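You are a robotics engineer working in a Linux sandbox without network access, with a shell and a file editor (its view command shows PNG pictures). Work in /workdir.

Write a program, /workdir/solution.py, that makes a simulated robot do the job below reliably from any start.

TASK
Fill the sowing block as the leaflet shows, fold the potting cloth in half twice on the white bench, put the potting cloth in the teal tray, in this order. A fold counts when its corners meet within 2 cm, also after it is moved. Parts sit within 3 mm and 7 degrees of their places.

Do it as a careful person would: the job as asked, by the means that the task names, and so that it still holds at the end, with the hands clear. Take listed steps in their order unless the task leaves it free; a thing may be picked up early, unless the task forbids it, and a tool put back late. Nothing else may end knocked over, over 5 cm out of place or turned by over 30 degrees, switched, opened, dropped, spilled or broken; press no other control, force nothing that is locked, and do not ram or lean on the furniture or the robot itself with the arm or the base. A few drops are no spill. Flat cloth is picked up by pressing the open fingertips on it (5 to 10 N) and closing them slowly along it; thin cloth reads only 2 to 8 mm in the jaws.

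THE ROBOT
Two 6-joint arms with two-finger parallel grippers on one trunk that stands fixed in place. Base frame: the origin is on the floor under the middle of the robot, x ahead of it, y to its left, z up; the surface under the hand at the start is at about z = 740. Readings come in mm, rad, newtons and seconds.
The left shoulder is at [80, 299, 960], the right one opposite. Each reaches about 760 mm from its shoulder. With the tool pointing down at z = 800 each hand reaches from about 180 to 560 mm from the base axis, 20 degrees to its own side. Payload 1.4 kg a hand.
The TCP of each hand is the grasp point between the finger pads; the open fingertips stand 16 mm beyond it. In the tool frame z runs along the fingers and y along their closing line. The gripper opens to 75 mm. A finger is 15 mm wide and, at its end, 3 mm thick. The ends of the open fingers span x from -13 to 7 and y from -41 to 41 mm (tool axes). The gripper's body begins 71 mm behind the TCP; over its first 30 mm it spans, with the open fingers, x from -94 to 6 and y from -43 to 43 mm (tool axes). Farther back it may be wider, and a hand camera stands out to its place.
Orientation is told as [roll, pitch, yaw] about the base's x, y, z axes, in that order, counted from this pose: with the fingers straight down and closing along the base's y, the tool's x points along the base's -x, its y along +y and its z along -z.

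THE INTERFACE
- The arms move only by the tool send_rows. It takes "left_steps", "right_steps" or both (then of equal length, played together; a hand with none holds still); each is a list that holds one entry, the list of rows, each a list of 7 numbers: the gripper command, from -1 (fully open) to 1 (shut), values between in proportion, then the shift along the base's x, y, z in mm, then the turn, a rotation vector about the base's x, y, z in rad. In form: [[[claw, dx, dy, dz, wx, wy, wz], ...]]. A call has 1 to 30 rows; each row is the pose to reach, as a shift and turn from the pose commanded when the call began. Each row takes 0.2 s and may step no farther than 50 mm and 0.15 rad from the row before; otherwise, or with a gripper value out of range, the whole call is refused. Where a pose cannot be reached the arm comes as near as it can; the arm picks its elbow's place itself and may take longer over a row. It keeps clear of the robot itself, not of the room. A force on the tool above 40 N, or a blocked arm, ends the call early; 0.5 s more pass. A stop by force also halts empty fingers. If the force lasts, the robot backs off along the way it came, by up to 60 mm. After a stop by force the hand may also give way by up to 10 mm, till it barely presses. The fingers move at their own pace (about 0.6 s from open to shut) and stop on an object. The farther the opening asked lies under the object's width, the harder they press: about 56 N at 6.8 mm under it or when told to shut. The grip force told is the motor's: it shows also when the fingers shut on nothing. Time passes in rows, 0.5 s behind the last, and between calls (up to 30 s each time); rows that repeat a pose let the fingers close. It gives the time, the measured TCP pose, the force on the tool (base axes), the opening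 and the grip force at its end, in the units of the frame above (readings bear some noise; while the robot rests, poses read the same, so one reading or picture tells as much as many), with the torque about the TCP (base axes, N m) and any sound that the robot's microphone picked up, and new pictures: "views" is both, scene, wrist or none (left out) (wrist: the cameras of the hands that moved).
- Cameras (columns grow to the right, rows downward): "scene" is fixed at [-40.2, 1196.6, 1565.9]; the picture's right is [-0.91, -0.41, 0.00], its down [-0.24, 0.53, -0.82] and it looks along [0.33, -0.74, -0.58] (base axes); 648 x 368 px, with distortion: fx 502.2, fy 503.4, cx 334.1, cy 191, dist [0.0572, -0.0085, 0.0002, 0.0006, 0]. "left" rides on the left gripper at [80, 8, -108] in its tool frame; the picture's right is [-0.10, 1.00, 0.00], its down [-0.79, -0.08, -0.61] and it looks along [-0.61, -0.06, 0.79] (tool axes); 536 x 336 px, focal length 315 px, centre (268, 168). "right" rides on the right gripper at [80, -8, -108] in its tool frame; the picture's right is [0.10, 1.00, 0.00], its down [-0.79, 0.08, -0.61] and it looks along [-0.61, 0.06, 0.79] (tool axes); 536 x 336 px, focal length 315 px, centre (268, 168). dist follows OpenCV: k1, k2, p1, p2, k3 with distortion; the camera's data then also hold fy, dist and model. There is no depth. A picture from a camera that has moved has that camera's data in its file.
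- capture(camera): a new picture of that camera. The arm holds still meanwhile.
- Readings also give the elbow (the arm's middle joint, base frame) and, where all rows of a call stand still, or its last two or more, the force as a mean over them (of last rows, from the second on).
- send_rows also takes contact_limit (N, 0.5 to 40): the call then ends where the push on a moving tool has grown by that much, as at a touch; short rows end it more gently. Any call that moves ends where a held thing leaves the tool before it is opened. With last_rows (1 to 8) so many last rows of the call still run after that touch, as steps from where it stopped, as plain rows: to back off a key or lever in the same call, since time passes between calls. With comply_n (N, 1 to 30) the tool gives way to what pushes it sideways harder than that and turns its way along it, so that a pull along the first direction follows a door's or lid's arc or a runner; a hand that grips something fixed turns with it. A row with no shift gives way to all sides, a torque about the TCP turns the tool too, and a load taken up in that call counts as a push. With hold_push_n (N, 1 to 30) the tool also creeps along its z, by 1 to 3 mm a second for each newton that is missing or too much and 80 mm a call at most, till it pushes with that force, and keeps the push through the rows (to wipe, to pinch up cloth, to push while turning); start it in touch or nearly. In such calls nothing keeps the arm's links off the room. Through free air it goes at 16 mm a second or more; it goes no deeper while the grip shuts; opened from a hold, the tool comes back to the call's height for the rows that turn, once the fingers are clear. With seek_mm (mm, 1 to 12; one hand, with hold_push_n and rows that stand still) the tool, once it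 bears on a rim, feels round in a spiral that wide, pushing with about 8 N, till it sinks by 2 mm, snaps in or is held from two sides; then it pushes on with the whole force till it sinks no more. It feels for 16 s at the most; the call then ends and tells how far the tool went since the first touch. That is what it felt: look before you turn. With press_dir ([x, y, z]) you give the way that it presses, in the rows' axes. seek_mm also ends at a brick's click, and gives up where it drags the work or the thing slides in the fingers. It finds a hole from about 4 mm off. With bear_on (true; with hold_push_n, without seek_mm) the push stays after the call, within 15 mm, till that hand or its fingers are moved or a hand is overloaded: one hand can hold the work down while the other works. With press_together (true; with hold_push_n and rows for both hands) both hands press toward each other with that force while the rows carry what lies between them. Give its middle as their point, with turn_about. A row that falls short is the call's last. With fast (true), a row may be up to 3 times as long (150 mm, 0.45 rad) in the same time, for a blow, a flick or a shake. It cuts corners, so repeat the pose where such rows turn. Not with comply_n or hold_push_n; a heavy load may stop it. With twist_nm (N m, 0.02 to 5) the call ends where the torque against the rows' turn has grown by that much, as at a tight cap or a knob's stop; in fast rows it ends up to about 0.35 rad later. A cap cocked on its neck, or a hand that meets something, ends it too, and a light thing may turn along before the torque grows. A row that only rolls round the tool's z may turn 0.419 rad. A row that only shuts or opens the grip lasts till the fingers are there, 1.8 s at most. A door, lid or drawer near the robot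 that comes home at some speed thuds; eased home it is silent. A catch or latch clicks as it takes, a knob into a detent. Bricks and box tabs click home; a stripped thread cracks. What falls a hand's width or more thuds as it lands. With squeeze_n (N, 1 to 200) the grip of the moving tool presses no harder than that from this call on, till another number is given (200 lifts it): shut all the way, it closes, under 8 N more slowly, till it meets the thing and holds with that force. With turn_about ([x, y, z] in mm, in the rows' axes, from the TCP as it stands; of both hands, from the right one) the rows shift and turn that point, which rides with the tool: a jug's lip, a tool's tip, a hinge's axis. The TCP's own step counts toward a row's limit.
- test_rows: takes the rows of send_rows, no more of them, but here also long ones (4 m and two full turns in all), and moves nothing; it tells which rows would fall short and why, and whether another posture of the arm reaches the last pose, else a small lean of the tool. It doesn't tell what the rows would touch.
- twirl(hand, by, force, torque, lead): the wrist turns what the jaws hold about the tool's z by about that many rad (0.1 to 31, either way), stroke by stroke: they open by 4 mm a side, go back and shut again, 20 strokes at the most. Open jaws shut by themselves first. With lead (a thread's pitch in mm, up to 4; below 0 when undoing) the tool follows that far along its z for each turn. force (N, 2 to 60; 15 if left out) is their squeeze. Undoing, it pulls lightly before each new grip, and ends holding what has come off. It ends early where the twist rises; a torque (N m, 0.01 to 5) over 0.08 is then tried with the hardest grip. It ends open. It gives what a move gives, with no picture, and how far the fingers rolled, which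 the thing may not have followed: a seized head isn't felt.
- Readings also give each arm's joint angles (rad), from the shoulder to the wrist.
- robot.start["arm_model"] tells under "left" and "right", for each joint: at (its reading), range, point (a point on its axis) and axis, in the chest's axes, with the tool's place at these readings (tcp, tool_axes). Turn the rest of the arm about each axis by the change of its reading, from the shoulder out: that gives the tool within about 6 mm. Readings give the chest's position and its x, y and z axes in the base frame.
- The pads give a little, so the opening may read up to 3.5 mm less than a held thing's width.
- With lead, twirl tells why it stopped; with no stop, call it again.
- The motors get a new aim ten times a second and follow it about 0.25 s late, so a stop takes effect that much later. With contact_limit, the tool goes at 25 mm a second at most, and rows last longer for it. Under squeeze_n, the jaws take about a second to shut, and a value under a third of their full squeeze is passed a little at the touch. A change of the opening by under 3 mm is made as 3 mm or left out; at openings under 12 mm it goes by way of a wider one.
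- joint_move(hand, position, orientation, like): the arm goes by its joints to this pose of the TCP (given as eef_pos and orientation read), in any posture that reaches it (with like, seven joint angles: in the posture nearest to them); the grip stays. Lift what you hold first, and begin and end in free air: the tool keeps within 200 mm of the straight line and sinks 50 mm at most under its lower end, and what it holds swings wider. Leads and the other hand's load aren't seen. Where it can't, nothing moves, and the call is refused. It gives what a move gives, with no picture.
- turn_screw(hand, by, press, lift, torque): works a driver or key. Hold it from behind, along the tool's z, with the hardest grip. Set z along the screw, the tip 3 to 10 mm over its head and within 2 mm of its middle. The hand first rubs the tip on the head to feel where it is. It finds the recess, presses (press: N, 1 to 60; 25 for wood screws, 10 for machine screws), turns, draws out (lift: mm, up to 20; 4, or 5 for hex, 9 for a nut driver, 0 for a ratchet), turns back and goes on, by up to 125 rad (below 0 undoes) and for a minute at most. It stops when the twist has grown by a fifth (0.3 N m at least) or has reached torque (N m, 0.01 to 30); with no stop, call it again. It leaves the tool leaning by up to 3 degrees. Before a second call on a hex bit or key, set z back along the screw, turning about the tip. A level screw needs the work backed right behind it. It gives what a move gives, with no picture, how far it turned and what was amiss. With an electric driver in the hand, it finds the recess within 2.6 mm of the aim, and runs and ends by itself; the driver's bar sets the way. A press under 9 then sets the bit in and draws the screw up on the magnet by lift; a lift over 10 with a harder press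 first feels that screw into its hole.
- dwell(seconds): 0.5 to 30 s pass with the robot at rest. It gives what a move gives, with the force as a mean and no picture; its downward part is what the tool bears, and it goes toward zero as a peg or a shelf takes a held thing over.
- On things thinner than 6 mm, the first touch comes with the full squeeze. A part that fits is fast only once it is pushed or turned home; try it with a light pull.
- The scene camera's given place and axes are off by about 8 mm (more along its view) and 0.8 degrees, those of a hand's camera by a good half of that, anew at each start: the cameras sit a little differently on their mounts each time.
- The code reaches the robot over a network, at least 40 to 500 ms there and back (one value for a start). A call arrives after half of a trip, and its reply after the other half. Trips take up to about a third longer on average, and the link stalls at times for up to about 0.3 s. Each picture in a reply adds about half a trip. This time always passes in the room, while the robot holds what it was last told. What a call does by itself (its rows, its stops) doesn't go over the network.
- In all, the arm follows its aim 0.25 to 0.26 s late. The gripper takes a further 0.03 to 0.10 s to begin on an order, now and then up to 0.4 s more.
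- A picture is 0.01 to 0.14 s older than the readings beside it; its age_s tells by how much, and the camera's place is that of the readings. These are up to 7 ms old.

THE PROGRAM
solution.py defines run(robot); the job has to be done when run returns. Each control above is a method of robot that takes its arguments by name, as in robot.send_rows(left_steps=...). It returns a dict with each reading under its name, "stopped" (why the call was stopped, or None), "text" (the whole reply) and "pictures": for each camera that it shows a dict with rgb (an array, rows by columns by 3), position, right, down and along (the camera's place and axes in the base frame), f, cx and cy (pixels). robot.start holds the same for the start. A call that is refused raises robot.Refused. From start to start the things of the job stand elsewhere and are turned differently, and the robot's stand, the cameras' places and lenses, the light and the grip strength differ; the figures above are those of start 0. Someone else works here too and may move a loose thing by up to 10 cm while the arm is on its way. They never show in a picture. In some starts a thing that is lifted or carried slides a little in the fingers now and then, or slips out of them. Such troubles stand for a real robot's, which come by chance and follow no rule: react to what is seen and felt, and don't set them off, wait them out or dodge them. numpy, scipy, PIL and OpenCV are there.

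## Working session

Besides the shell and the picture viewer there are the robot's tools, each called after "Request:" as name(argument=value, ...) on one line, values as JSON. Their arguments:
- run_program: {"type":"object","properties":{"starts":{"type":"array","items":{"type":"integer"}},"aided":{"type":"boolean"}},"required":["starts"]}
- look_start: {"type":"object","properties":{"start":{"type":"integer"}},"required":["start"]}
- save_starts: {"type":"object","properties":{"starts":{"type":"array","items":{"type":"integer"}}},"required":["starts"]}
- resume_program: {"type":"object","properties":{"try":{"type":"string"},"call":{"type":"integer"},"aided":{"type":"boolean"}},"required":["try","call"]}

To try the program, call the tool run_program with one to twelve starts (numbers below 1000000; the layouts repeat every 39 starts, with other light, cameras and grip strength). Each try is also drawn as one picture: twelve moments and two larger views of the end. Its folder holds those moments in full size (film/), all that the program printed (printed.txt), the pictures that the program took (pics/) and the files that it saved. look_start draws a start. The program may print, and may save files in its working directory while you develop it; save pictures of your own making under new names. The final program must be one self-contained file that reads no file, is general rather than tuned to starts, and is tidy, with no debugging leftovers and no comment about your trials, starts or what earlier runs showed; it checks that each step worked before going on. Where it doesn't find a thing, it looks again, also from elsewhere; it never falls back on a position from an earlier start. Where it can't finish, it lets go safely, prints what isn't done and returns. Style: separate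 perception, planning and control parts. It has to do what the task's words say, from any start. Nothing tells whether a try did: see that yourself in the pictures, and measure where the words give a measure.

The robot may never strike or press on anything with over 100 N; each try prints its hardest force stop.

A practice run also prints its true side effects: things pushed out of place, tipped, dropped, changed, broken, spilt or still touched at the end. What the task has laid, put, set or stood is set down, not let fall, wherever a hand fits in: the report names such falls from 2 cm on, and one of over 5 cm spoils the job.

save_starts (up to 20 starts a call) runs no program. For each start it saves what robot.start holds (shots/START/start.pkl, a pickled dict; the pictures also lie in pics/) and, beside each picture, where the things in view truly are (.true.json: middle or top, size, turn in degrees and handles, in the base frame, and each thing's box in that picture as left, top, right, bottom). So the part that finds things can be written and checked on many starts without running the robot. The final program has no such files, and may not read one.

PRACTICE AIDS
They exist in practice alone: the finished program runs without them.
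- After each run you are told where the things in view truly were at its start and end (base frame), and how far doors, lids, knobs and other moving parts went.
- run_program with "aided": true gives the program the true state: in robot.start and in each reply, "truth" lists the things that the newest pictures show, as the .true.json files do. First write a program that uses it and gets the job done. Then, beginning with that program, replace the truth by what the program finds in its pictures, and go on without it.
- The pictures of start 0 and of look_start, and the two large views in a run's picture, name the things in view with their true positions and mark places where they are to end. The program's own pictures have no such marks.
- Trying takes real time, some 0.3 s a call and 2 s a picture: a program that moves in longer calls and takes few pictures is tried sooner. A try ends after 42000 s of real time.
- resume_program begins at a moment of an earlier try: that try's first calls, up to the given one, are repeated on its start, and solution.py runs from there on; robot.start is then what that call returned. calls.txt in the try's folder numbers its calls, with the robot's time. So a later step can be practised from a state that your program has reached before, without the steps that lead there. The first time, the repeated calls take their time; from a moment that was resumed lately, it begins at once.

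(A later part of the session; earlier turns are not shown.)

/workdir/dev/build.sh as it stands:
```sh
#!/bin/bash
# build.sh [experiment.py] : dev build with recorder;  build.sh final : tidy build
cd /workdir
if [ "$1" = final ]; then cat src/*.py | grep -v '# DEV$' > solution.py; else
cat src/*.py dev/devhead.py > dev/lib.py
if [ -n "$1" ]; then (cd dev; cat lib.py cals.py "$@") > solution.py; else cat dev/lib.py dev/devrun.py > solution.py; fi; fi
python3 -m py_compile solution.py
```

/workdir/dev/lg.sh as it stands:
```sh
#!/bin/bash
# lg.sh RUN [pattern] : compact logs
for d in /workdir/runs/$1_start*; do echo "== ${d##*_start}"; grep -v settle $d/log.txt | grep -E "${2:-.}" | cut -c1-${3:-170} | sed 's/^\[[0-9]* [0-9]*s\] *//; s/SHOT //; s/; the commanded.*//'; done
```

Request:
run_program(starts=[16,55,94,133,172,211,11,13,250,12,6,4], aided=true)

```text
start 16: the program ran to its end; ended at 261 s after 160 calls; force stops 0; side effects: none; picture: runs/046_start16/film.png
truly, at the start (base frame, mm): sowing block middle [499.0, 247.0, 754.0], turned -96.0 degrees; red seed tube middle [197.0, 170.0, 769.0], turned -68.0 degrees; yellow seed tube middle [308.0, 392.0, 769.0], turned 50.0 degrees; blue seed tube middle [356.0, 390.0, 769.0], turned -172.0 degrees; green seed tube middle [210.0, 452.0, 769.0], turned -107.0 degrees; purple seed tube middle [184.0, 294.0, 769.0], turned -54.0 degrees; soil tamper middle [307.0, 143.0, 775.0], turned 129.0 degrees; dust blower middle [359.0, 301.0, 782.0], turned -43.0 degrees; leaf brush middle [221.0, 356.0, 781.0], turned 102.0 degrees; dropper bottle middle [277.0, 293.0, 780.0], turned -9.0 degrees; seedling dibber middle [312.0, 219.0, 784.0], turned -116.0 degrees; potting cloth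 middle [379.0, -95.0, 741.0], its own corners [[187.0, 54.0, 742.0], [221.0, -268.0, 741.0], [562.0, -238.0, 741.0], [528.0, 84.0, 741.0]], 100% lying open; white bench top [498.0, -50.0, 740.0], turned -90.0 degrees; teal tray top [497.0, -458.0, 744.0], turned -101.0 degrees
truly, at the end (base frame, mm): sowing block middle [499.0, 247.0, 754.0], turned -96.0 degrees; red seed tube middle [197.0, 170.0, 769.0], turned -68.0 degrees; yellow seed tube middle [308.0, 392.0, 769.0], turned 50.0 degrees; blue seed tube middle [356.0, 390.0, 769.0], turned -172.0 degrees; green seed tube middle [210.0, 452.0, 769.0], turned -107.0 degrees; purple seed tube middle [184.0, 294.0, 769.0], turned -54.0 degrees; soil tamper middle [307.0, 143.0, 775.0], turned 129.0 degrees; dust blower middle [359.0, 301.0, 782.0], turned -43.0 degrees; leaf brush middle [221.0, 356.0, 781.0], turned 102.0 degrees; dropper bottle middle [277.0, 293.0, 780.0], turned -9.0 degrees; seedling dibber middle [312.0, 219.0, 784.0], turned -116.0 degrees; potting cloth middle [412.0, -4.0, 749.0], its own corners [[479.0, -48.0, 741.0], [501.0, -74.0, 742.0], [511.0, -69.0, 741.0], [503.0, -45.0, 741.0]], 26% lying open; white bench top [498.0, -50.0, 740.0], turned -90.0 degrees; teal tray top [497.0, -458.0, 744.0], turned -101.0 degrees; sowing leaflet middle [720.0, 210.0, 873.0], turned -87.0 degrees

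start 55: the program ran to its end; ended at 238 s after 143 calls; force stops 0; side effects: none; picture: runs/046_start55/film.png
truly, at the start (base frame, mm): sowing block middle [499.0, 247.0, 754.0], turned -96.0 degrees; red seed tube middle [197.0, 170.0, 769.0], turned -68.0 degrees; yellow seed tube middle [308.0, 392.0, 769.0], turned 50.0 degrees; blue seed tube middle [356.0, 390.0, 769.0], turned -172.0 degrees; green seed tube middle [210.0, 452.0, 769.0], turned -107.0 degrees; purple seed tube middle [184.0, 294.0, 769.0], turned -54.0 degrees; soil tamper middle [307.0, 143.0, 775.0], turned 129.0 degrees; dust blower middle [359.0, 301.0, 782.0], turned -43.0 degrees; leaf brush middle [221.0, 356.0, 781.0], turned 102.0 degrees; dropper bottle middle [277.0, 293.0, 780.0], turned -9.0 degrees; seedling dibber middle [312.0, 219.0, 784.0], turned -116.0 degrees; potting cloth middle [379.0, -95.0, 741.0], its own corners [[187.0, 54.0, 742.0], [221.0, -268.0, 741.0], [562.0, -238.0, 741.0], [528.0, 84.0, 741.0]], 100% lying open; white bench top [498.0, -50.0, 740.0], turned -90.0 degrees; sowing leaflet middle [720.0, 210.0, 873.0], turned -87.0 degrees
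truly, at the end (base frame, mm): sowing block middle [499.0, 247.0, 754.0], turned -96.0 degrees; red seed tube middle [197.0, 170.0, 769.0], turned -68.0 degrees; yellow seed tube middle [308.0, 392.0, 769.0], turned 50.0 degrees; blue seed tube middle [356.0, 390.0, 769.0], turned -172.0 degrees; green seed tube middle [210.0, 452.0, 769.0], turned -107.0 degrees; purple seed tube middle [184.0, 294.0, 769.0], turned -54.0 degrees; soil tamper middle [307.0, 143.0, 775.0], turned 129.0 degrees; dust blower middle [359.0, 301.0, 782.0], turned -43.0 degrees; leaf brush middle [221.0, 356.0, 781.0], turned 102.0 degrees; dropper bottle middle [277.0, 293.0, 780.0], turned -9.0 degrees; seedling dibber middle [312.0, 219.0, 784.0], turned -116.0 degrees; potting cloth middle [409.0, -30.0, 744.0], its own corners [[260.0, -102.0, 743.0], [528.0, -132.0, 743.0], [542.0, -133.0, 741.0], [261.0, -108.0, 742.0]], 49% lying open; white bench top [498.0, -50.0, 740.0], turned -90.0 degrees; teal tray top [497.0, -458.0, 744.0], turned -101.0 degrees; sowing leaflet middle [720.0, 210.0, 873.0], turned -87.0 degrees; teal tray middle [497.0, -458.0, 752.0], turned -101.0 degrees

start 94: the program ran to its end; ended at 304 s after 182 calls; force stops 0; side effects: none; picture: runs/046_start94/film.png
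truly, at the start (base frame, mm): sowing block middle [499.0, 247.0, 754.0], turned -96.0 degrees; red seed tube middle [197.0, 170.0, 769.0], turned -68.0 degrees; yellow seed tube middle [308.0, 392.0, 769.0], turned 50.0 degrees; blue seed tube middle [356.0, 390.0, 769.0], turned -172.0 degrees; green seed tube middle [210.0, 452.0, 769.0], turned -107.0 degrees; purple seed tube middle [184.0, 294.0, 769.0], turned -54.0 degrees; soil tamper middle [307.0, 143.0, 775.0], turned 129.0 degrees; dust blower middle [359.0, 301.0, 782.0], turned -43.0 degrees; leaf brush middle [221.0, 356.0, 781.0], turned 102.0 degrees; dropper bottle middle [277.0, 293.0, 780.0], turned -9.0 degrees; seedling dibber middle [312.0, 219.0, 784.0], turned -116.0 degrees; potting cloth middle [379.0, -95.0, 741.0], its own corners [[187.0, 54.0, 742.0], [221.0, -268.0, 741.0], [562.0, -238.0, 741.0], [528.0, 84.0, 741.0]], 100% lying open; white bench top [498.0, -50.0, 740.0], turned -90.0 degrees
truly, at the end (base frame, mm): sowing block middle [499.0, 247.0, 754.0], turned -96.0 degrees; red seed tube middle [197.0, 170.0, 769.0], turned -68.0 degrees; yellow seed tube middle [308.0, 392.0, 769.0], turned 50.0 degrees; green seed tube middle [210.0, 452.0, 769.0], turned -107.0 degrees; purple seed tube middle [184.0, 294.0, 769.0], turned -54.0 degrees; soil tamper middle [303.0, 143.0, 775.0], turned 119.0 degrees; dust blower middle [359.0, 301.0, 782.0], turned -43.0 degrees; leaf brush middle [221.0, 356.0, 781.0], turned 102.0 degrees; dropper bottle middle [277.0, 293.0, 780.0], turned -9.0 degrees; seedling dibber middle [312.0, 219.0, 784.0], turned -116.0 degrees; potting cloth middle [410.0, 4.0, 750.0], its own corners [[474.0, -31.0, 741.0], [503.0, -57.0, 743.0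], [514.0, -59.0, 741.0], [504.0, -37.0, 741.0]], 26% lying open; white bench top [498.0, -50.0, 740.0], turned -90.0 degrees; teal tray top [497.0, -458.0, 744.0], turned -101.0 degrees; sowing leaflet middle [720.0, 210.0, 873.0], turned -87.0 degrees

start 133: the program ran to its end; ended at 331 s after 166 calls; force stops 0; side effects: none; picture: runs/046_start133/film.png
truly, at the start (base frame, mm): sowing block middle [499.0, 247.0, 754.0], turned -96.0 degrees; red seed tube middle [197.0, 170.0, 769.0], turned -68.0 degrees; yellow seed tube middle [308.0, 392.0, 769.0], turned 50.0 degrees; blue seed tube middle [356.0, 390.0, 769.0], turned -172.0 degrees; green seed tube middle [210.0, 452.0, 769.0], turned -107.0 degrees; purple seed tube middle [184.0, 294.0, 769.0], turned -54.0 degrees; soil tamper middle [307.0, 143.0, 775.0], turned 129.0 degrees; dust blower middle [359.0, 301.0, 782.0], turned -43.0 degrees; leaf brush middle [221.0, 356.0, 781.0], turned 102.0 degrees; dropper bottle middle [277.0, 293.0, 780.0], turned -9.0 degrees; seedling dibber middle [312.0, 219.0, 784.0], turned -116.0 degrees; potting cloth middle [379.0, -95.0, 741.0], its own corners [[187.0, 54.0, 742.0], [221.0, -268.0, 741.0], [562.0, -238.0, 741.0], [528.0, 84.0, 741.0]], 100% lying open; white bench top [498.0, -50.0, 740.0], turned -90.0 degrees; teal tray top [497.0, -458.0, 744.0], turned -101.0 degrees
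truly, at the end (base frame, mm): sowing block middle [499.0, 247.0, 754.0], turned -96.0 degrees; yellow seed tube middle [308.0, 392.0, 769.0], turned 50.0 degrees; blue seed tube middle [356.0, 390.0, 769.0], turned -172.0 degrees; green seed tube middle [210.0, 452.0, 769.0], turned -107.0 degrees; purple seed tube middle [184.0, 294.0, 769.0], turned -54.0 degrees; soil tamper middle [307.0, 143.0, 775.0], turned 129.0 degrees; dust blower middle [359.0, 301.0, 782.0], turned -43.0 degrees; leaf brush middle [221.0, 356.0, 781.0], turned 102.0 degrees; dropper bottle middle [277.0, 293.0, 780.0], turned -9.0 degrees; seedling dibber middle [312.0, 219.0, 784.0], turned -116.0 degrees; potting cloth middle [410.0, -5.0, 750.0], its own corners [[423.0, -66.0, 741.0], [508.0, -78.0, 743.0], [518.0, -75.0, 741.0], [451.0, -71.0, 741.0]], 26% lying open; teal tray top [497.0, -458.0, 744.0], turned -101.0 degrees; sowing leaflet middle [720.0, 210.0, 873.0], turned -87.0 degrees

start 172: the program ran to its end; ended at 358 s after 184 calls; force stops 0; side effects: none; picture: runs/046_start172/film.png
truly, at the start (base frame, mm): sowing block middle [499.0, 247.0, 754.0], turned -96.0 degrees; red seed tube middle [197.0, 170.0, 769.0], turned -68.0 degrees; yellow seed tube middle [308.0, 392.0, 769.0], turned 50.0 degrees; blue seed tube middle [356.0, 390.0, 769.0], turned -172.0 degrees; green seed tube middle [210.0, 452.0, 769.0], turned -107.0 degrees; purple seed tube middle [184.0, 294.0, 769.0], turned -54.0 degrees; soil tamper middle [307.0, 143.0, 775.0], turned 129.0 degrees; dust blower middle [359.0, 301.0, 782.0], turned -43.0 degrees; leaf brush middle [221.0, 356.0, 781.0], turned 102.0 degrees; dropper bottle middle [277.0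, 293.0, 780.0], turned -9.0 degrees; seedling dibber middle [312.0, 219.0, 784.0], turned -116.0 degrees; potting cloth middle [379.0, -95.0, 741.0], its own corners [[187.0, 54.0, 742.0], [221.0, -268.0, 741.0], [562.0, -238.0, 741.0], [528.0, 84.0, 741.0]], 100% lying open; white bench top [498.0, -50.0, 740.0], turned -90.0 degrees; sowing leaflet middle [720.0, 210.0, 873.0], turned -87.0 degrees
truly, at the end (base frame, mm): sowing block middle [499.0, 247.0, 754.0], turned -96.0 degrees; red seed tube middle [197.0, 170.0, 769.0], turned -68.0 degrees; yellow seed tube middle [308.0, 392.0, 769.0], turned 50.0 degrees; blue seed tube middle [356.0, 390.0, 769.0], turned -172.0 degrees; green seed tube middle [210.0, 452.0, 769.0], turned -107.0 degrees; purple seed tube middle [184.0, 294.0, 769.0], turned -54.0 degrees; soil tamper middle [307.0, 143.0, 775.0], turned 129.0 degrees; dust blower middle [359.0, 301.0, 782.0], turned -43.0 degrees; leaf brush middle [221.0, 356.0, 781.0], turned 102.0 degrees; dropper bottle middle [277.0, 293.0, 780.0], turned -9.0 degrees; seedling dibber middle [312.0, 219.0, 784.0], turned -116.0 degrees; potting cloth middle [379.0, -11.0, 746.0], its own corners [[457.0, -95.0, 741.0], [461.0, -87.0, 747.0], [470.0, -82.0, 741.0], [464.0, -71.0, 741.0]], 27% lying open; white bench top [498.0, -50.0, 740.0], turned -90.0 degrees; teal tray top [497.0, -458.0, 744.0], turned -101.0 degrees; sowing leaflet middle [720.0, 210.0, 873.0], turned -87.0 degrees

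start 211: the program did not end by itself; ended at 34 s after 20 calls; force stops 0; side effects: none; picture: runs/046_start211/film.png
truly, at the start (base frame, mm): sowing block middle [499.0, 247.0, 754.0], turned -96.0 degrees; red seed tube middle [197.0, 170.0, 769.0], turned -68.0 degrees; yellow seed tube middle [308.0, 392.0, 769.0], turned 50.0 degrees; blue seed tube middle [356.0, 390.0, 769.0], turned -172.0 degrees; green seed tube middle [210.0, 452.0, 769.0], turned -107.0 degrees; purple seed tube middle [184.0, 294.0, 769.0], turned -54.0 degrees; soil tamper middle [307.0, 143.0, 775.0], turned 129.0 degrees; dust blower middle [359.0, 301.0, 782.0], turned -43.0 degrees; leaf brush middle [221.0, 356.0, 781.0], turned 102.0 degrees; dropper bottle middle [277.0, 293.0, 780.0], turned -9.0 degrees; seedling dibber middle [312.0, 219.0, 784.0], turned -116.0 degrees; potting cloth middle [379.0, -95.0, 741.0], its own corners [[187.0, 54.0, 742.0], [221.0, -268.0, 741.0], [562.0, -238.0, 741.0], [528.0, 84.0, 741.0]], 100% lying open; white bench top [498.0, -50.0, 740.0], turned -90.0 degrees
truly, at the end (base frame, mm): sowing block middle [499.0, 247.0, 754.0], turned -96.0 degrees; red seed tube middle [197.0, 170.0, 769.0], turned -68.0 degrees; yellow seed tube middle [308.0, 392.0, 769.0], turned 50.0 degrees; blue seed tube middle [356.0, 390.0, 769.0], turned -172.0 degrees; green seed tube middle [210.0, 452.0, 769.0], turned -107.0 degrees; purple seed tube middle [184.0, 294.0, 769.0], turned -54.0 degrees; soil tamper middle [307.0, 143.0, 775.0], turned 129.0 degrees; dust blower middle [359.0, 301.0, 782.0], turned -43.0 degrees; leaf brush middle [221.0, 356.0, 781.0], turned 102.0 degrees; dropper bottle middle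 [277.0, 293.0, 780.0], turned -9.0 degrees; seedling dibber middle [312.0, 219.0, 784.0], turned -116.0 degrees; potting cloth middle [379.0, -95.0, 741.0], its own corners [[187.0, 54.0, 742.0], [221.0, -268.0, 741.0], [562.0, -238.0, 741.0], [528.0, 84.0, 741.0]], 100% lying open; white bench top [498.0, -50.0, 740.0], turned -90.0 degrees

start 11: the program ran to its end; ended at 391 s after 185 calls; force stops 0; side effects: none; picture: runs/046_start11/film.png
truly, at the start (base frame, mm): sowing block middle [598.0, 337.0, 754.0], turned -72.0 degrees; red seed tube middle [437.0, 446.0, 769.0], turned 99.0 degrees; yellow seed tube middle [401.0, 359.0, 769.0], turned -3.0 degrees; blue seed tube middle [552.0, 142.0, 769.0], turned 13.0 degrees; green seed tube middle [464.0, 218.0, 769.0], turned -7.0 degrees; purple seed tube middle [344.0, 147.0, 769.0], turned 26.0 degrees; soil tamper middle [332.0, 318.0, 775.0], turned -93.0 degrees; dust blower middle [287.0, 375.0, 782.0], turned 103.0 degrees; leaf brush middle [390.0, 304.0, 781.0], turned -36.0 degrees; dropper bottle middle [473.0, 120.0, 780.0], turned 164.0 degrees; seedling dibber middle [300.0, 211.0, 784.0], turned 17.0 degrees; potting cloth middle [457.0, -96.0, 741.0], its own corners [[272.0, 62.0, 742.0], [291.0, -261.0, 741.0], [634.0, -247.0, 741.0], [614.0, 76.0, 741.0]], 100% lying open; white bench top [598.0, -50.0, 740.0], turned -90.0 degrees; teal tray top [582.0, -432.0, 744.0], turned -78.0 degrees
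truly, at the end (base frame, mm): sowing block middle [598.0, 337.0, 754.0], turned -72.0 degrees; red seed tube middle [437.0, 446.0, 769.0], turned 99.0 degrees; blue seed tube middle [552.0, 142.0, 769.0], turned 13.0 degrees; green seed tube middle [464.0, 218.0, 769.0], turned -7.0 degrees; purple seed tube middle [344.0, 147.0, 769.0], turned 26.0 degrees; dropper bottle middle [473.0, 120.0, 780.0], turned 164.0 degrees; potting cloth middle [385.0, -15.0, 750.0], its own corners [[458.0, -108.0, 741.0], [467.0, -72.0, 747.0], [467.0, -79.0, 746.0], [462.0, -103.0, 741.0]], 26% lying open; white bench top [598.0, -50.0, 740.0], turned -90.0 degrees; teal tray top [582.0, -432.0, 744.0], turned -78.0 degrees

start 13: the program ran to its end; ended at 391 s after 189 calls; force stops 0; side effects: none; picture: runs/046_start13/film.png
truly, at the start (base frame, mm): sowing block middle [623.0, 280.0, 754.0], turned -88.0 degrees; red seed tube middle [672.0, 474.0, 769.0], turned 107.0 degrees; yellow seed tube middle [474.0, 239.0, 769.0], turned 177.0 degrees; blue seed tube middle [526.0, 207.0, 769.0], turned 41.0 degrees; green seed tube middle [496.0, 316.0, 769.0], turned -158.0 degrees; purple seed tube middle [453.0, 480.0, 769.0], turned 36.0 degrees; soil tamper middle [341.0, 192.0, 775.0], turned -159.0 degrees; dust blower middle [434.0, 379.0, 782.0], turned -24.0 degrees; leaf brush middle [400.0, 163.0, 781.0], turned -118.0 degrees; dropper bottle middle [465.0, 160.0, 780.0], turned 138.0 degrees; seedling dibber middle [386.0, 468.0, 784.0], turned -163.0 degrees; potting cloth middle [562.0, -51.0, 741.0], its own corners [[371.0, 99.0, 742.0], [403.0, -223.0, 741.0], [744.0, -195.0, 741.0], [712.0, 127.0, 741.0]], 100% lying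 open; white bench top [648.0, 0.0, 740.0], turned -90.0 degrees; teal tray top [611.0, -352.0, 744.0], turned -95.0 degrees
truly, at the end (base frame, mm): sowing block middle [623.0, 280.0, 754.0], turned -88.0 degrees; red seed tube middle [672.0, 474.0, 769.0], turned 107.0 degrees; yellow seed tube middle [474.0, 239.0, 769.0], turned 177.0 degrees; blue seed tube middle [526.0, 207.0, 769.0], turned 41.0 degrees; green seed tube middle [496.0, 316.0, 769.0], turned -158.0 degrees; purple seed tube middle [453.0, 480.0, 769.0], turned 36.0 degrees; soil tamper middle [341.0, 192.0, 775.0], turned -159.0 degrees; dust blower middle [434.0, 379.0, 782.0], turned -24.0 degrees; leaf brush middle [400.0, 163.0, 781.0], turned -118.0 degrees; dropper bottle middle [465.0, 160.0, 780.0], turned 138.0 degrees; potting cloth middle [378.0, -20.0, 749.0], its own corners [[447.0, -99.0, 741.0], [455.0, -97.0, 746.0], [458.0, -100.0, 744.0], [453.0, -98.0, 742.0]], 25% lying open; white bench top [648.0, 0.0, 740.0], turned -90.0 degrees; teal tray top [611.0, -352.0, 744.0], turned -95.0 degrees

start 250: the program ran to its end; ended at 313 s after 184 calls; force stops 0; side effects: none; picture: runs/046_start250/film.png
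truly, at the start (base frame, mm): sowing block middle [499.0, 247.0, 754.0], turned -96.0 degrees; red seed tube middle [197.0, 170.0, 769.0], turned -68.0 degrees; yellow seed tube middle [308.0, 392.0, 769.0], turned 50.0 degrees; blue seed tube middle [356.0, 390.0, 769.0], turned -172.0 degrees; green seed tube middle [210.0, 452.0, 769.0], turned -107.0 degrees; purple seed tube middle [184.0, 294.0, 769.0], turned -54.0 degrees; soil tamper middle [307.0, 143.0, 775.0], turned 129.0 degrees; dust blower middle [359.0, 301.0, 782.0], turned -43.0 degrees; leaf brush middle [221.0, 356.0, 781.0], turned 102.0 degrees; dropper bottle middle [277.0, 293.0, 780.0], turned -9.0 degrees; seedling dibber middle [312.0, 219.0, 784.0], turned -116.0 degrees; potting cloth middle [379.0, -95.0, 741.0], its own corners [[187.0, 54.0, 742.0], [221.0, -268.0, 741.0], [562.0, -238.0, 741.0], [528.0, 84.0, 741.0]], 100% lying open; white bench top [498.0, -50.0, 740.0], turned -90.0 degrees; sowing leaflet middle [720.0, 210.0, 873.0], turned -87.0 degrees
truly, at the end (base frame, mm): sowing block middle [499.0, 247.0, 754.0], turned -96.0 degrees; red seed tube middle [197.0, 170.0, 769.0], turned -68.0 degrees; yellow seed tube middle [308.0, 392.0, 769.0], turned 50.0 degrees; blue seed tube middle [356.0, 390.0, 769.0], turned -172.0 degrees; green seed tube middle [210.0, 452.0, 769.0], turned -107.0 degrees; purple seed tube middle [184.0, 294.0, 769.0], turned -54.0 degrees; soil tamper middle [307.0, 143.0, 775.0], turned 129.0 degrees; dust blower middle [359.0, 301.0, 782.0], turned -43.0 degrees; leaf brush middle [221.0, 356.0, 781.0], turned 102.0 degrees; dropper bottle middle [277.0, 293.0, 780.0], turned -9.0 degrees; seedling dibber middle [312.0, 219.0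, 784.0], turned -116.0 degrees; potting cloth middle [371.0, -16.0, 747.0], its own corners [[450.0, -92.0, 741.0], [453.0, -92.0, 746.0], [460.0, -85.0, 744.0], [453.0, -85.0, 742.0]], 27% lying open; white bench top [498.0, -50.0, 740.0], turned -90.0 degrees; teal tray top [497.0, -458.0, 744.0], turned -101.0 degrees; sowing leaflet middle [720.0, 210.0, 873.0], turned -87.0 degrees

start 12: the program ran to its end; ended at 274 s after 161 calls; force stops 0; side effects: none; picture: runs/046_start12/film.png
truly, at the start (base frame, mm): sowing block middle [676.0, 299.0, 754.0], turned -73.0 degrees; red seed tube middle [481.0, 439.0, 769.0], turned 110.0 degrees; yellow seed tube middle [379.0, 232.0, 769.0], turned 161.0 degrees; blue seed tube middle [474.0, 162.0, 769.0], turned 109.0 degrees; green seed tube middle [332.0, 110.0, 769.0], turned 102.0 degrees; purple seed tube middle [336.0, 291.0, 769.0], turned 71.0 degrees; soil tamper middle [529.0, 166.0, 775.0], turned 84.0 degrees; dust blower middle [478.0, 251.0, 782.0], turned -126.0 degrees; leaf brush middle [537.0, 346.0, 781.0], turned -121.0 degrees; dropper bottle middle [431.0, 111.0, 780.0], turned -172.0 degrees; seedling dibber middle [367.0, 346.0, 784.0], turned 129.0 degrees; potting cloth middle [532.0, -103.0, 741.0], its own corners [[341.0, 47.0, 742.0], [373.0, -275.0, 741.0], [714.0, -247.0, 741.0], [682.0, 75.0, 741.0]], 100% lying open; white bench top [648.0, -50.0, 740.0], turned -90.0 degrees; teal tray top [624.0, -404.0, 744.0], turned -89.0 degrees
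truly, at the end (base frame, mm): sowing block middle [676.0, 299.0, 754.0], turned -73.0 degrees; red seed tube middle [481.0, 439.0, 769.0], turned 110.0 degrees; blue seed tube middle [474.0, 162.0, 769.0], turned 109.0 degrees; green seed tube middle [332.0, 110.0, 769.0], turned 102.0 degrees; soil tamper middle [529.0, 166.0, 775.0], turned 84.0 degrees; dust blower middle [478.0, 251.0, 782.0], turned -126.0 degrees; leaf brush middle [537.0, 346.0, 781.0], turned -121.0 degrees; dropper bottle middle [431.0, 111.0, 780.0], turned -172.0 degrees; seedling dibber middle [367.0, 346.0, 784.0], turned 129.0 degrees; potting cloth middle [375.0, -36.0, 745.0], its own corners [[448.0, -126.0, 741.0], [451.0, -113.0, 746.0], [464.0, -106.0, 743.0], [463.0, -105.0, 741.0]], 28% lying open; white bench top [648.0, -50.0, 740.0], turned -90.0 degrees; teal tray top [624.0, -404.0, 744.0], turned -89.0 degrees

start 6: the program ran to its end; ended at 270 s after 164 calls; force stops 0; side effects: none; picture: runs/046_start6/film.png
truly, at the start (base frame, mm): sowing block middle [507.0, 291.0, 754.0], turned 82.0 degrees; red seed tube middle [374.0, 280.0, 769.0], turned -150.0 degrees; yellow seed tube middle [202.0, 419.0, 769.0], turned -90.0 degrees; blue seed tube middle [238.0, 252.0, 769.0], turned 122.0 degrees; green seed tube middle [447.0, 540.0, 769.0], turned 35.0 degrees; purple seed tube middle [292.0, 488.0, 769.0], turned -60.0 degrees; soil tamper middle [458.0, 467.0, 775.0], turned 24.0 degrees; dust blower middle [205.0, 484.0, 782.0], turned 3.0 degrees; leaf brush middle [390.0, 346.0, 781.0], turned -120.0 degrees; dropper bottle middle [319.0, 289.0, 780.0], turned 119.0 degrees; seedling dibber middle [331.0, 183.0, 784.0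], turned -120.0 degrees; potting cloth middle [368.0, -44.0, 741.0], its own corners [[191.0, 123.0, 742.0], [193.0, -200.0, 741.0], [536.0, -204.0, 741.0], [534.0, 119.0, 741.0]], 100% lying open; white bench top [498.0, 0.0, 740.0], turned -90.0 degrees; teal tray top [467.0, -382.0, 744.0], turned -116.0 degrees
truly, at the end (base frame, mm): sowing block middle [507.0, 291.0, 754.0], turned 82.0 degrees; red seed tube middle [374.0, 280.0, 769.0], turned -150.0 degrees; yellow seed tube middle [202.0, 419.0, 769.0], turned -90.0 degrees; blue seed tube middle [238.0, 252.0, 769.0], turned 122.0 degrees; green seed tube middle [447.0, 540.0, 769.0], turned 35.0 degrees; purple seed tube middle [292.0, 488.0, 769.0], turned -60.0 degrees; soil tamper middle [458.0, 467.0, 775.0], turned 24.0 degrees; dust blower middle [205.0, 484.0, 782.0], turned 3.0 degrees; leaf brush middle [390.0, 346.0, 781.0], turned -120.0 degrees; dropper bottle middle [319.0, 289.0, 780.0], turned 119.0 degrees; seedling dibber middle [331.0, 183.0, 784.0], turned -120.0 degrees; potting cloth middle [375.0, 11.0, 747.0], its own corners [[448.0, -68.0, 741.0], [458.0, -67.0, 745.0], [466.0, -60.0, 741.0], [458.0, -48.0, 741.0]], 27% lying open; white bench top [498.0, 0.0, 740.0], turned -90.0 degrees; teal tray top [467.0, -382.0, 744.0], turned -116.0 degrees; sowing leaflet middle [704.0, 209.0, 873.0], turned -89.0 degrees

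start 4: the program ran to its end; ended at 300 s after 182 calls; force stops 0; side effects: none; picture: runs/046_start4/film.png
truly, at the start (base frame, mm): sowing block middle [640.0, 317.0, 754.0], turned 103.0 degrees; red seed tube middle [322.0, 334.0, 769.0], turned -155.0 degrees; yellow seed tube middle [511.0, 337.0, 769.0], turned -98.0 degrees; blue seed tube middle [417.0, 260.0, 769.0], turned -171.0 degrees; green seed tube middle [488.0, 155.0, 769.0], turned 128.0 degrees; purple seed tube middle [367.0, 372.0, 769.0], turned -169.0 degrees; soil tamper middle [490.0, 445.0, 775.0], turned -178.0 degrees; dust blower middle [432.0, 391.0, 782.0], turned -17.0 degrees; leaf brush middle [383.0, 324.0, 781.0], turned 15.0 degrees; dropper bottle middle [510.0, 256.0, 780.0], turned -64.0 degrees; seedling dibber middle [381.0, 465.0, 784.0], turned -51.0 degrees; potting cloth middle [552.0, -37.0, 741.0], its own corners [[358.0, 109.0, 742.0], [396.0, -212.0, 741.0], [737.0, -177.0, 741.0], [699.0, 144.0, 741.0]], 100% lying open; white bench top [648.0, 0.0, 740.0], turned -90.0 degrees; teal tray top [618.0, -393.0, 744.0], turned -75.0 degrees
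truly, at the end (base frame, mm): sowing block middle [640.0, 317.0, 754.0], turned 103.0 degrees; yellow seed tube middle [511.0, 337.0, 769.0], turned -98.0 degrees; blue seed tube middle [417.0, 260.0, 769.0], turned -171.0 degrees; green seed tube middle [488.0, 155.0, 769.0], turned 128.0 degrees; soil tamper middle [490.0, 445.0, 775.0], turned -178.0 degrees; dust blower middle [432.0, 391.0, 782.0], turned -17.0 degrees; leaf brush middle [383.0, 324.0, 781.0], turned 15.0 degrees; dropper bottle middle [510.0, 256.0, 780.0], turned -64.0 degrees; potting cloth middle [370.0, -35.0, 749.0], its own corners [[433.0, -124.0, 741.0], [438.0, -122.0, 747.0], [446.0, -115.0, 742.0], [442.0, -115.0, 741.0]], 27% lying open; white bench top [648.0, 0.0, 740.0], turned -90.0 degrees; teal tray top [618.0, -393.0, 744.0], turned -75.0 degrees
```

```bash
cd /workdir/dev; python t52.py 046; ./lg.sh 046 'RESULT [PSF]|STOP' 120 | grep -v slid; tail -5 ../runs/046_start211/log.txt; tail -5 ../runs/046_start211/printed.txt
```

```text
11 {insets:(28,17),h:{first:10}} gaps 2.3 3.4 lean 36, 35
     -1, -2  -5, 13  -8, 29 | -5, -5  -1,  9   4, 24 | -4, -5   0,  7   5, 24 =38
12 {insets:(10,17),h:{roll:20}} gaps 2.7 2.6 lean 37, 37
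     -6, -9 -22, -8  -3,  1 |-18,-19 -15, -7   0, -1 |-17,-20 -14, -6   1, -1 =26
13 {insets:(28,17),h:{first:10}} gaps 2.1 2.9 lean 35, 36
      2, -1 -13,  3   5, -3 | -6, -2  -3,  4   5, -3 | -6, -1  -3,  3   5, -2 =11
133 {hybrid:1} gaps 1.8 2.0 lean 36, 36
     15, 28 -13, -1   0, -2 |-28,  9 -10, -2  65,-13 |-26, 11 -10,  0  65,-18 =95
16 {hybrid:1} gaps 1.9 1.9 lean 36, 36
     12, 13 -19, -2   1,-17 |-24,  0 -10, -4   5,-25 |-24,  2 -10, -3   3,-25 =38
172 {insets:(28,17),h:{first:10}} gaps 2.7 3.0 lean 38, 36
     -5,-15 -15, -8   2, -3 | -9,-23 -11, -5   5,-12 |-10,-23 -10, -4   5,-11 =25
211 {insets:(28,17),h:{first:10}} no fold 2
250 {insets:(10,17),h:{roll:20}} gaps 1.8 2.8 lean 36, 34
     -1, -6 -12, -8   3,  9 | -4, -8  -7, -5   7, -2 | -4, -7  -8, -6   7, -1 =13
4 {insets:(10,17),h:{roll:20}} gaps 1.9 3.0 lean 33, 36
     -4, -6 -16,-12   3, 10 | -8,-10  -8, -8   4,  0 | -8,-10  -8, -7   4,  0 =16
55 {hybrid:1} no fold 2
6 {insets:(10,17),h:{roll:20}} gaps 2.1 2.7 lean 36, 36
      1, -8 -16,-12   3,-17 |-10,-20  -7, -7   7,-13 |-11,-20  -8, -6   7,-13 =22
94 {hybrid:1} gaps 1.9 1.9 lean 36, 36
     14, 27 -13,  4  -6, -4 |-28, 10 -10,  3   7,-23 |-27, 14 -10,  5   3,-24 =49
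== 11
RESULT S fold 10 at 347 -63 -180 | 86,-169 82,155 81,159 77,-164
STOP stopped in row 2 (left hand): the held thing left the tool
RESULT P fold 38 at 386 -18 -1 | 73,-89 82,-53 82,-60 77,-84
== 12
RESULT S fold 10 at 372 -75 -180 | 83,-168 81,156 80,160 76,-162
RESULT P fold 26 at 376 -34 5 | 64,-98 68,-85 82,-79 81,-78
== 13
RESULT S fold 10 at 380 -42 179 | 85,-167 80,157 78,160 76,-164
STOP stopped in row 4 (left hand): the held thing left the tool
RESULT P fold 11 at 377 -18 0 | 70,-81 78,-79 81,-82 76,-80
== 133
RESULT S fold 13 at 347 -51 -180 | 88,-168 83,156 79,160 76,-163
RESULT P fold 95 at 424 -10 12 | -12,-54 69,-83 79,-83 14,-65
== 16
RESULT S fold 13 at 346 -49 -179 | 86,-169 82,155 78,161 76,-161
RESULT P fold 38 at 417 -4 11 | 53,-54 70,-84 80,-81 77,-56
== 172
RESULT S fold 12 at 346 -49 -179 | 86,-168 82,156 79,158 75,-164
RESULT P fold 25 at 381 -10 6 | 67,-92 72,-84 82,-80 77,-69
== 211
== 250
RESULT S fold 14 at 348 -49 -179 | 87,-169 83,155 80,158 75,-165
RESULT P fold 13 at 373 -15 5 | 70,-84 73,-84 81,-78 74,-77
== 4
RESULT S fold 10 at 377 -39 179 | 86,-166 82,158 77,161 76,-161
RESULT P fold 16 at 370 -33 -4 | 70,-86 74,-83 82,-76 78,-76
== 55
RESULT S fold 13 at 347 -46 180 | 89,-168 83,156 80,159 77,-163
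STOP stopped in row 2 (left hand): the held thing left the tool
RESULT FAILED (fold, force):
== 6
RESULT S fold 13 at 343 -49 179 | 89,-166 82,158 74,162 79,-160
STOP stopped in row 5 (left hand): the held thing left the tool
RESULT P fold 22 at 380 12 4 | 63,-84 73,-83 81,-77 74,-64
== 94
RESULT S fold 13 at 346 -50 -179 | 88,-168 83,156 79,160 77,-162
RESULT P fold 49 at 416 1 17 | 46,-47 66,-80 76,-85 73,-61
[0 0s] RESULT {'insets': (28, 17), 'h': {'first': 10}}
```

```bash
cd /workdir/dev; for r in 041 042 043 045; do python t52.py $r 2>&1 | cut -c1-170; done; cat ../runs/046_start211/printed.txt | tail -3; free -m
```

```text
13 {s:(0,0)} gaps 2.5 2.5 lean 35, 35
     -5, -6 -13, -3   1, 12 | -9,-10  -8, -1   4,  6 |-10,-10  -8, -1   4,  5 =21 |-14,-12 -20,  7   2,  9 =29
133 {s:(2,-2)} gaps 2.2 2.0 lean 36, 33
      6, 50 -16, 29   5,  0 |-41, 55 -12, 22   5,  1 |-43, 53 -13, 22   6,  1 =72 |-33, 40 -20, 29   2,  6 =51
16 {s:(0,0)} gaps 2.4 1.9 lean 36, 35
      5, 30 -15, 11   3, 12 |-19, 19 -10, 10   2,  7 |-18, 20 -11, 10   3,  7 =27 |  0, 26 -20,  2   1,  9 =25
172 {s:(-2,2)} gaps 2.7 2.3 lean 36, 32
     -4, -5  -8, -2  -1,  6 | -8, -9  -5, -6   3,  2 | -9, -8  -5, -5   2,  2 =16 | -9,-10 -22,  8   0,  4 =26
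55 {s:(4,4)} gaps 6.8 2.8 lean 36, 34
      0, -3  -3, -3  -3, 31 |-10,-15  -1, -3   3, 28 |-10,-14  -2, -4   5, 28 =44 | -4,-12 -18,  6   5, 29 =48
94 {s:(-4,-4)} gaps 2.2 2.9 lean 36, 34
      0, -6  -8, -6   2, 11 | -8,-10  -5, -7   4, 10 | -7,-10  -5, -8   4, 10 =22 | -2,-16 -20,  2   3, 12 =34
11 {f:(1,-2),i:(28,18),h:AC} gaps 3.1 4.4 lean 36, 34
     -3, -9  -4,  1   0,  6 | -5,-12  -4,  0   6,  4 | -4,-12  -4,  0   6,  4 =19 | -6,-11  -4,  0   5,  4 =19 | -5,-12  -4,  1   1,  3 =17
13 {f:(0,-3),i:(28,15),h:IA} gaps 2.6 2.9 lean 36, 35
     -3, -8  -6,  2   0,  8 |-10,-12  -4, -3   3,  4 |-10,-12  -4, -3   3,  3 =20 |-10,-11  -6,  1   3,  2 =19 |-11,-12 -14,  1   2,  6 =23
133 {f:(1,-2),i:(22,20),h:DE} gaps 1.8 6.2 lean 35, 36
     -2, -4  -4, -2   1,  9 |-10,-15  -3, -4   2,  0 |-10,-15  -3, -5   2,  0 =18 |-10,-19  -8, -2   2,  1 =23
16 {f:(0,-3),i:(28,13),h:AB} gaps 1.9 2.4 lean 36, 33
     -5,  0 -14, -9   3, 15 |-17,-12  -9, -8   8,  9 |-16,-13 -10, -9   9, 10 =34 |-17,-13  -9, -7   8,  9 =33 |-13,-12  -7, -7   3, 12 =29
172 {f:(0,-1),i:(22,16),h:EF} gaps 1.9 3.0 lean 37, 34
     -5, -8 -17, -2   3, 10 |-13,-17 -11,-11   7, 11 |-11,-18 -10,-12   7, 12 =34 |-10,-18  -7,-10   6, 11 =34 | -7,-17  -7, -9   4, 12 =31
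211 {f:(0,-1),i:(28,20),h:FG} gaps 2.1 2.7 lean 37, 33
     -3, -4 -15, -5   2,  0 |-11,-15  -8, -2   6, -1 |-12,-14  -8, -1   6, -1 =23 |-12,-14  -7, -1   5, -1 =21 |-13,-15  -7, -2   2,  8 =28
250 {f:(0,-3),i:(34,15),h:GI} gaps 1.8 3.2 lean 36, 34
     -2, -9  -4,  9   1, -7 | -3,-15  -4,  3   6, -9 | -3,-16  -3,  3   5,-10 =16
55 {f:(0,-3),i:(28,17),h:BC} gaps 2.5 2.5 lean 36, 35
     -3,-12 -11, -7  -1, -1 |-10,-22  -9,-10   8,-13 |-10,-21  -7,-10   8,-13 =23
94 {f:(1,-2),i:(28,16),h:CD} gaps 1.9 3.8 lean 37, 31
     -2, -9  -9, 11  -1, 15 | -4,-12  -4, 13   4,  9 | -4,-12  -5, 11   5, 10 =34 | -5,-11  -5, 10   6, 11 =33 | -1,-13 -17,  4   3, 13 =33
11 {i:(12,17),lean:52} gaps 1.8 3.4 lean 46, 49
      0, -3  -6,  3   1,  4 | -7, -8  -4,  1   2, -5 | -7, -7  -4,  0   2, -4 =11 | -6, -9  -5,  7  -1,  0 =17
12 {i:(12,17),gaps:(40,48)} gaps 3.2 4.5 lean 36, 35
     -1,-11 -24,-15   3,  3 | -6,-15 -21,-12   0, -3 | -2,-16 -17,-16   2, -2 =24 | -4,-15 -22,-13   0,  1 =26
13 {i:(8,17),gaps:(60,48),lean:52} gaps 3.9 3.2 lean 47, 50
     11, -7  -6,  2  16, -2 |-21, -9  -7, -2  24,  0 |-22,-10  -7,  0  22, -3 =45 |  9, -8 -17, -4  25, -2 =25
133 {i:(8,17),lean:52} gaps 2.8 2.8 lean 51, 49
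     -5,-12 -17,-10   0,  7 | -9,-16 -10, -6   1,  3 | -8,-16  -9, -5   2,  3 =22 |-11,-17 -16,  1   3,  9 =30
16 {i:(8,17)} gaps 2.7 2.4 lean 36, 33
     -7,-15 -13,-10   0,  6 |-12,-19 -10, -5   4,  3 |-12,-19  -9, -4   5,  2 =28 | -9,-19 -24, -6   0,  5 =25
172 {i:(12,17),lean:52} gaps 1.9 2.7 lean 50, 44
     -4,-14  -5, -9  -1,  9 | -8,-22  -4, -8  -1,  6 | -8,-21  -3, -8  -1,  6 =28 |-10,-22 -11, -3   1,  9 =34
211 {i:(16,17),lean:52} gaps 2.0 2.7 lean 51, 45
     -7,-15 -15, -1   0, -7 |  1,-35  -9, -3  19,-24 |  1,-35  -8, -4  18,-23 =35 |-11,-22  -9, -2  -1, -8 =24
250 {i:(12,17),gaps:(60,48)} gaps 6.9 3.0 lean 36, 33
     12, -4  -1, -7  12,  0 |  6,-10   0, -6  18, -2 |  6,-10   1, -6  18, -3 =21 |  7,-10 -15, -7  21, -5 =22
4 {i:(20,17),gaps:(60,48),lean:52} gaps 2.6 2.6 lean 46, 52
     -6,-15 -11,  5   3,  8 | -8,-16 -11,  1   4,  6 | -8,-16 -10,  2   3,  6 =25 |  0,-14 -16, -4   0,  8 =24
55 {i:(12,17)} gaps 3.0 2.8 lean 37, 32
      8,-14  -2,  7  10,-14 |  0,-13  -1,  3  17, -6 | -1,-13  -1,  3  16, -7 =19 |  1,-14 -18, -2  18, -9 =20
6 {i:(55,17),lean:52} gaps 2.4 2.7 lean 46, 51
     -3,-20  -6,  3  -4,-25 | -1,-18   0,  3   1,-28 | -1,-19  -2,  1   3,-27 =27 | -2,-18  -4,  4  -2,-21 =21
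94 {i:(16,17)} gaps 3.2 2.6 lean 36, 34
     -6,-14  -9, 12   3,-16 |-11,-17  -7,  7   7,-14 |-11,-16  -7,  7   7,-15 =20 | -3,-14 -14,  0  -2,-19 =25
133 {hybrid:1,gap:35,bite:14,f:{reach:(143,-152)}} no fold 2
16 {hybrid:1,f:{reach:(136,-134)}} no fold 2
172 {insets:(50,17),f:{reach:(136,-134)}} gaps 2.7 4.9 lean 36, 35
      0,-17  -6,  8   1,-15 | -1,-18  -5,  3   6,-25 | -3,-18  -4,  3   3,-25 =25
211 {insets:(50,17),f:{reach:(143,-134)}} gaps 2.0 2.7 lean 35, 36
     -1, -5 -12, -3   4,  7 | -4,-12  -8, -5   8,  8 | -3,-12  -8, -5   9,  7 =24
250 {insets:(50,17),f:{reach:(136,-134),leans:(40,40)}} gaps 2.8 3.0 lean 36, 36
     -2,-22  -9,  3   0,-14 | -5,-19  -5,  0   4,-14 | -5,-19  -4, -1   3,-14 =19
55 {hybrid:1,f:{reach:(143,-134)}} gaps 2.0 2.5 lean 36, 32
      0,-24  -7,  8   4, -6 | -6, -6  -7,  3   9, 15 | -6, -6  -6,  3   7, 15 =25
94 {hybrid:1,f:{reach:(136,-134),leans:(40,40)}} no fold 2
               total        used        free      shared  buff/cache   available
Mem:            3984         370        1789          13        2061        3614
Swap:              0           0           0
```

```bash
cd /workdir/dev; cat t53.py; for r in 042 046; do ./lg.sh $r 'RESULT S fold' | paste - - ; done
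```

```text
"""t53.py runs tag:cam... : wide crops of wrist pictures at SHOT tags; cam L/R = last picture of that camera before the shot"""
from common import *; import re,sys
ims=[]; tags=sys.argv[2:]; runs=sys.argv[1].split(','); runs=[r if '_' in r else runs[0].split('_')[0]+'_start'+r for r in runs]
for run in runs:
    log=open(f'/workdir/runs/{run}/log.txt').read(); L=calls(run)
    for t in tags:
        tag,cam=t.split(':'); k=-1
        if tag[-1].isdigit(): tag,k=tag[:-1],int(tag[-1])-1
        m=[m for m in re.finditer(r'SHOT (\S+) (\d+) (.*) top',log) if m.group(1)==tag][k]; n=int(m.group(2)); side='left' if cam in'lL' else 'right'
        p=L[n+(1 if cam=='l' else 2)][2]['pictures'][side] if cam in'lr' else [x[2]['pictures'][side] for x in L[:n] if side in x[2].get('pictures',{})][-1]
        im=p['rgb'][::-1,::-1][126:].astype(float); im=(im*170/np.percentile(im,80)).clip(0,255).astype(np.uint8)
        ims.append(label(im.copy(),run.split('start')[1]+' '+t))
save('a.png',grid(ims,len(tags) if len(tags)>1 else 3))
== 11	RESULT S fold 9 at 348 -64 -180 | 85,-168 82,156 81,159 77,-164
== 13	RESULT S fold 11 at 380 -40 178 | 86,-168 80,156 77,159 76,-164
== 133	RESULT S fold 13 at 347 -57 -178 | 88,-167 83,157 80,159 75,-164
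== 16	RESULT S fold 13 at 347 -52 -179 | 89,-166 82,157 78,160 77,-162
== 172	RESULT S fold 12 at 347 -54 -179 | 87,-169 84,154 76,161 77,-163
== 211	RESULT S fold 14 at 349 -55 -179 | 90,-167 82,157 79,159 77,-163
== 250	RESULT S fold 11 at 347 -55 -179 | 87,-167 82,157 78,159 77,-163
== 55	RESULT S fold 11 at 347 -54 -179 | 86,-167 83,157 78,160 76,-163
== 94	RESULT S fold 15 at 347 -52 -179 | 90,-166 83,157 80,160 75,-163
== 11	RESULT S fold 10 at 347 -63 -180 | 86,-169 82,155 81,159 77,-164
== 12	RESULT S fold 10 at 372 -75 -180 | 83,-168 81,156 80,160 76,-162
== 13	RESULT S fold 10 at 380 -42 179 | 85,-167 80,157 78,160 76,-164
== 133	RESULT S fold 13 at 347 -51 -180 | 88,-168 83,156 79,160 76,-163
== 16	RESULT S fold 13 at 346 -49 -179 | 86,-169 82,155 78,161 76,-161
== 172	RESULT S fold 12 at 346 -49 -179 | 86,-168 82,156 79,158 75,-164
== 211	== 250
RESULT S fold 14 at 348 -49 -179 | 87,-169 83,155 80,158 75,-165	== 4
RESULT S fold 10 at 377 -39 179 | 86,-166 82,158 77,161 76,-161	== 55
RESULT S fold 13 at 347 -46 180 | 89,-168 83,156 80,159 77,-163	== 6
RESULT S fold 13 at 343 -49 179 | 89,-166 82,158 74,162 79,-160	== 94
RESULT S fold 13 at 346 -50 -179 | 88,-168 83,156 79,160 77,-162	
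```

```bash
cd /workdir/dev; python t53.py 046_start11,13,250,6,12 pinched:l pinched:r hang:r
```

```text
(no output)
```

View /workdir/view/a.png

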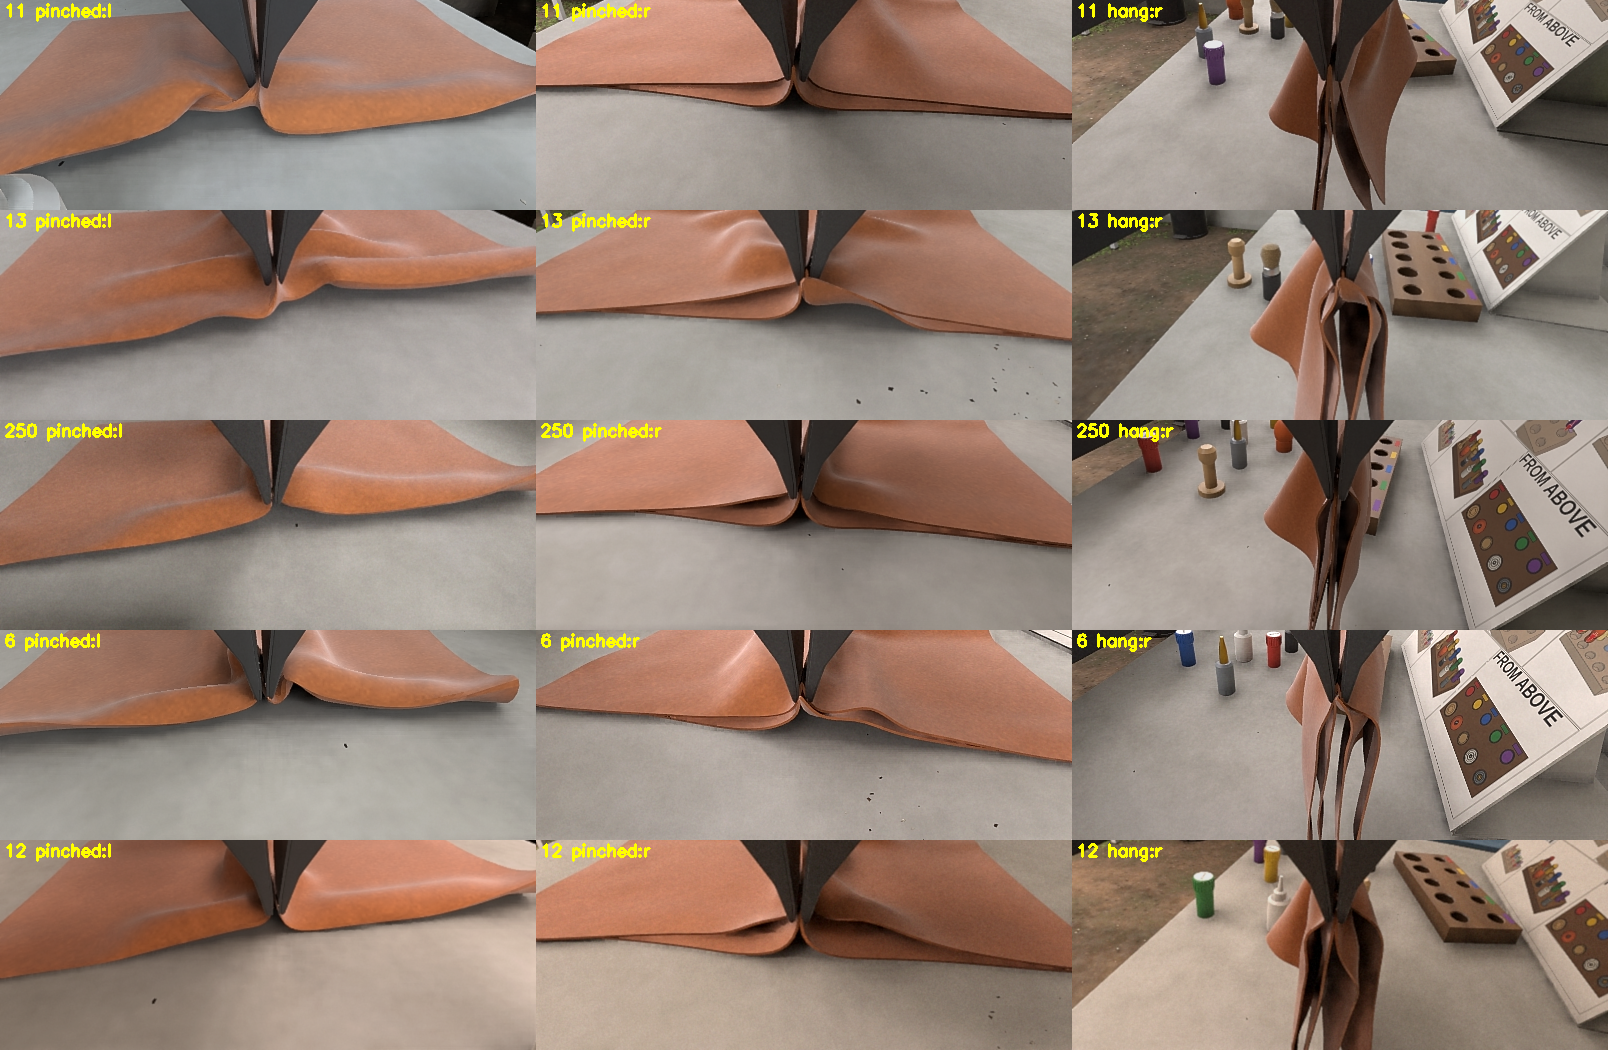

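```bash
cd /workdir; cat > dev/ci.py <<'E'
def vary(F,v):
    F.OPTIONS={1:v.pop('f',{}),2:v}; F.put_away=lambda:None
E
cat > dev/x6.py <<'E'
D=dict; A=D(insets=(52,17),shifts=(-2,-7)); B=D(insets=(48,28),gaps=(75,75),shifts=(-1,-1)); C=D(insets=(52,17),shifts=(4,-3))
V={16:A,55:A,94:A,13:A,133:B,172:B,11:B,250:C,211:C,12:C}
E
dev/build.sh cw.py ci.py x6.py; python dev/fake.py 16 13
```

```text
16 [ 497. -458. -101.] slide 1 0.7 [397.6    2.83 -89.76  21.41 110.79 236.54  -0.   -12.19] |slide 1 0.0 [ 519.8  -222.76   87.45  -23.01  -18.03  -17.64    8.13    8.13] |haul -1 [11.53 16.16 37.66 22.41] |178
13 [ 611. -352.  -95.] slide 1 0.0 [ 483.    -41.75   -0.03 -131.89   -4.08   -5.87    0.      0.  ] |slide 1 0.7 [501.92  15.7  -91.96  33.37  92.58 147.85   1.18  37.08] |slide 1 0.8 [531.34 -97.39 121.76 -29.23   1.64  10.39  -0.    -5.59] |haul -1 [34.47 27.88 39.61 27.46] |201
```

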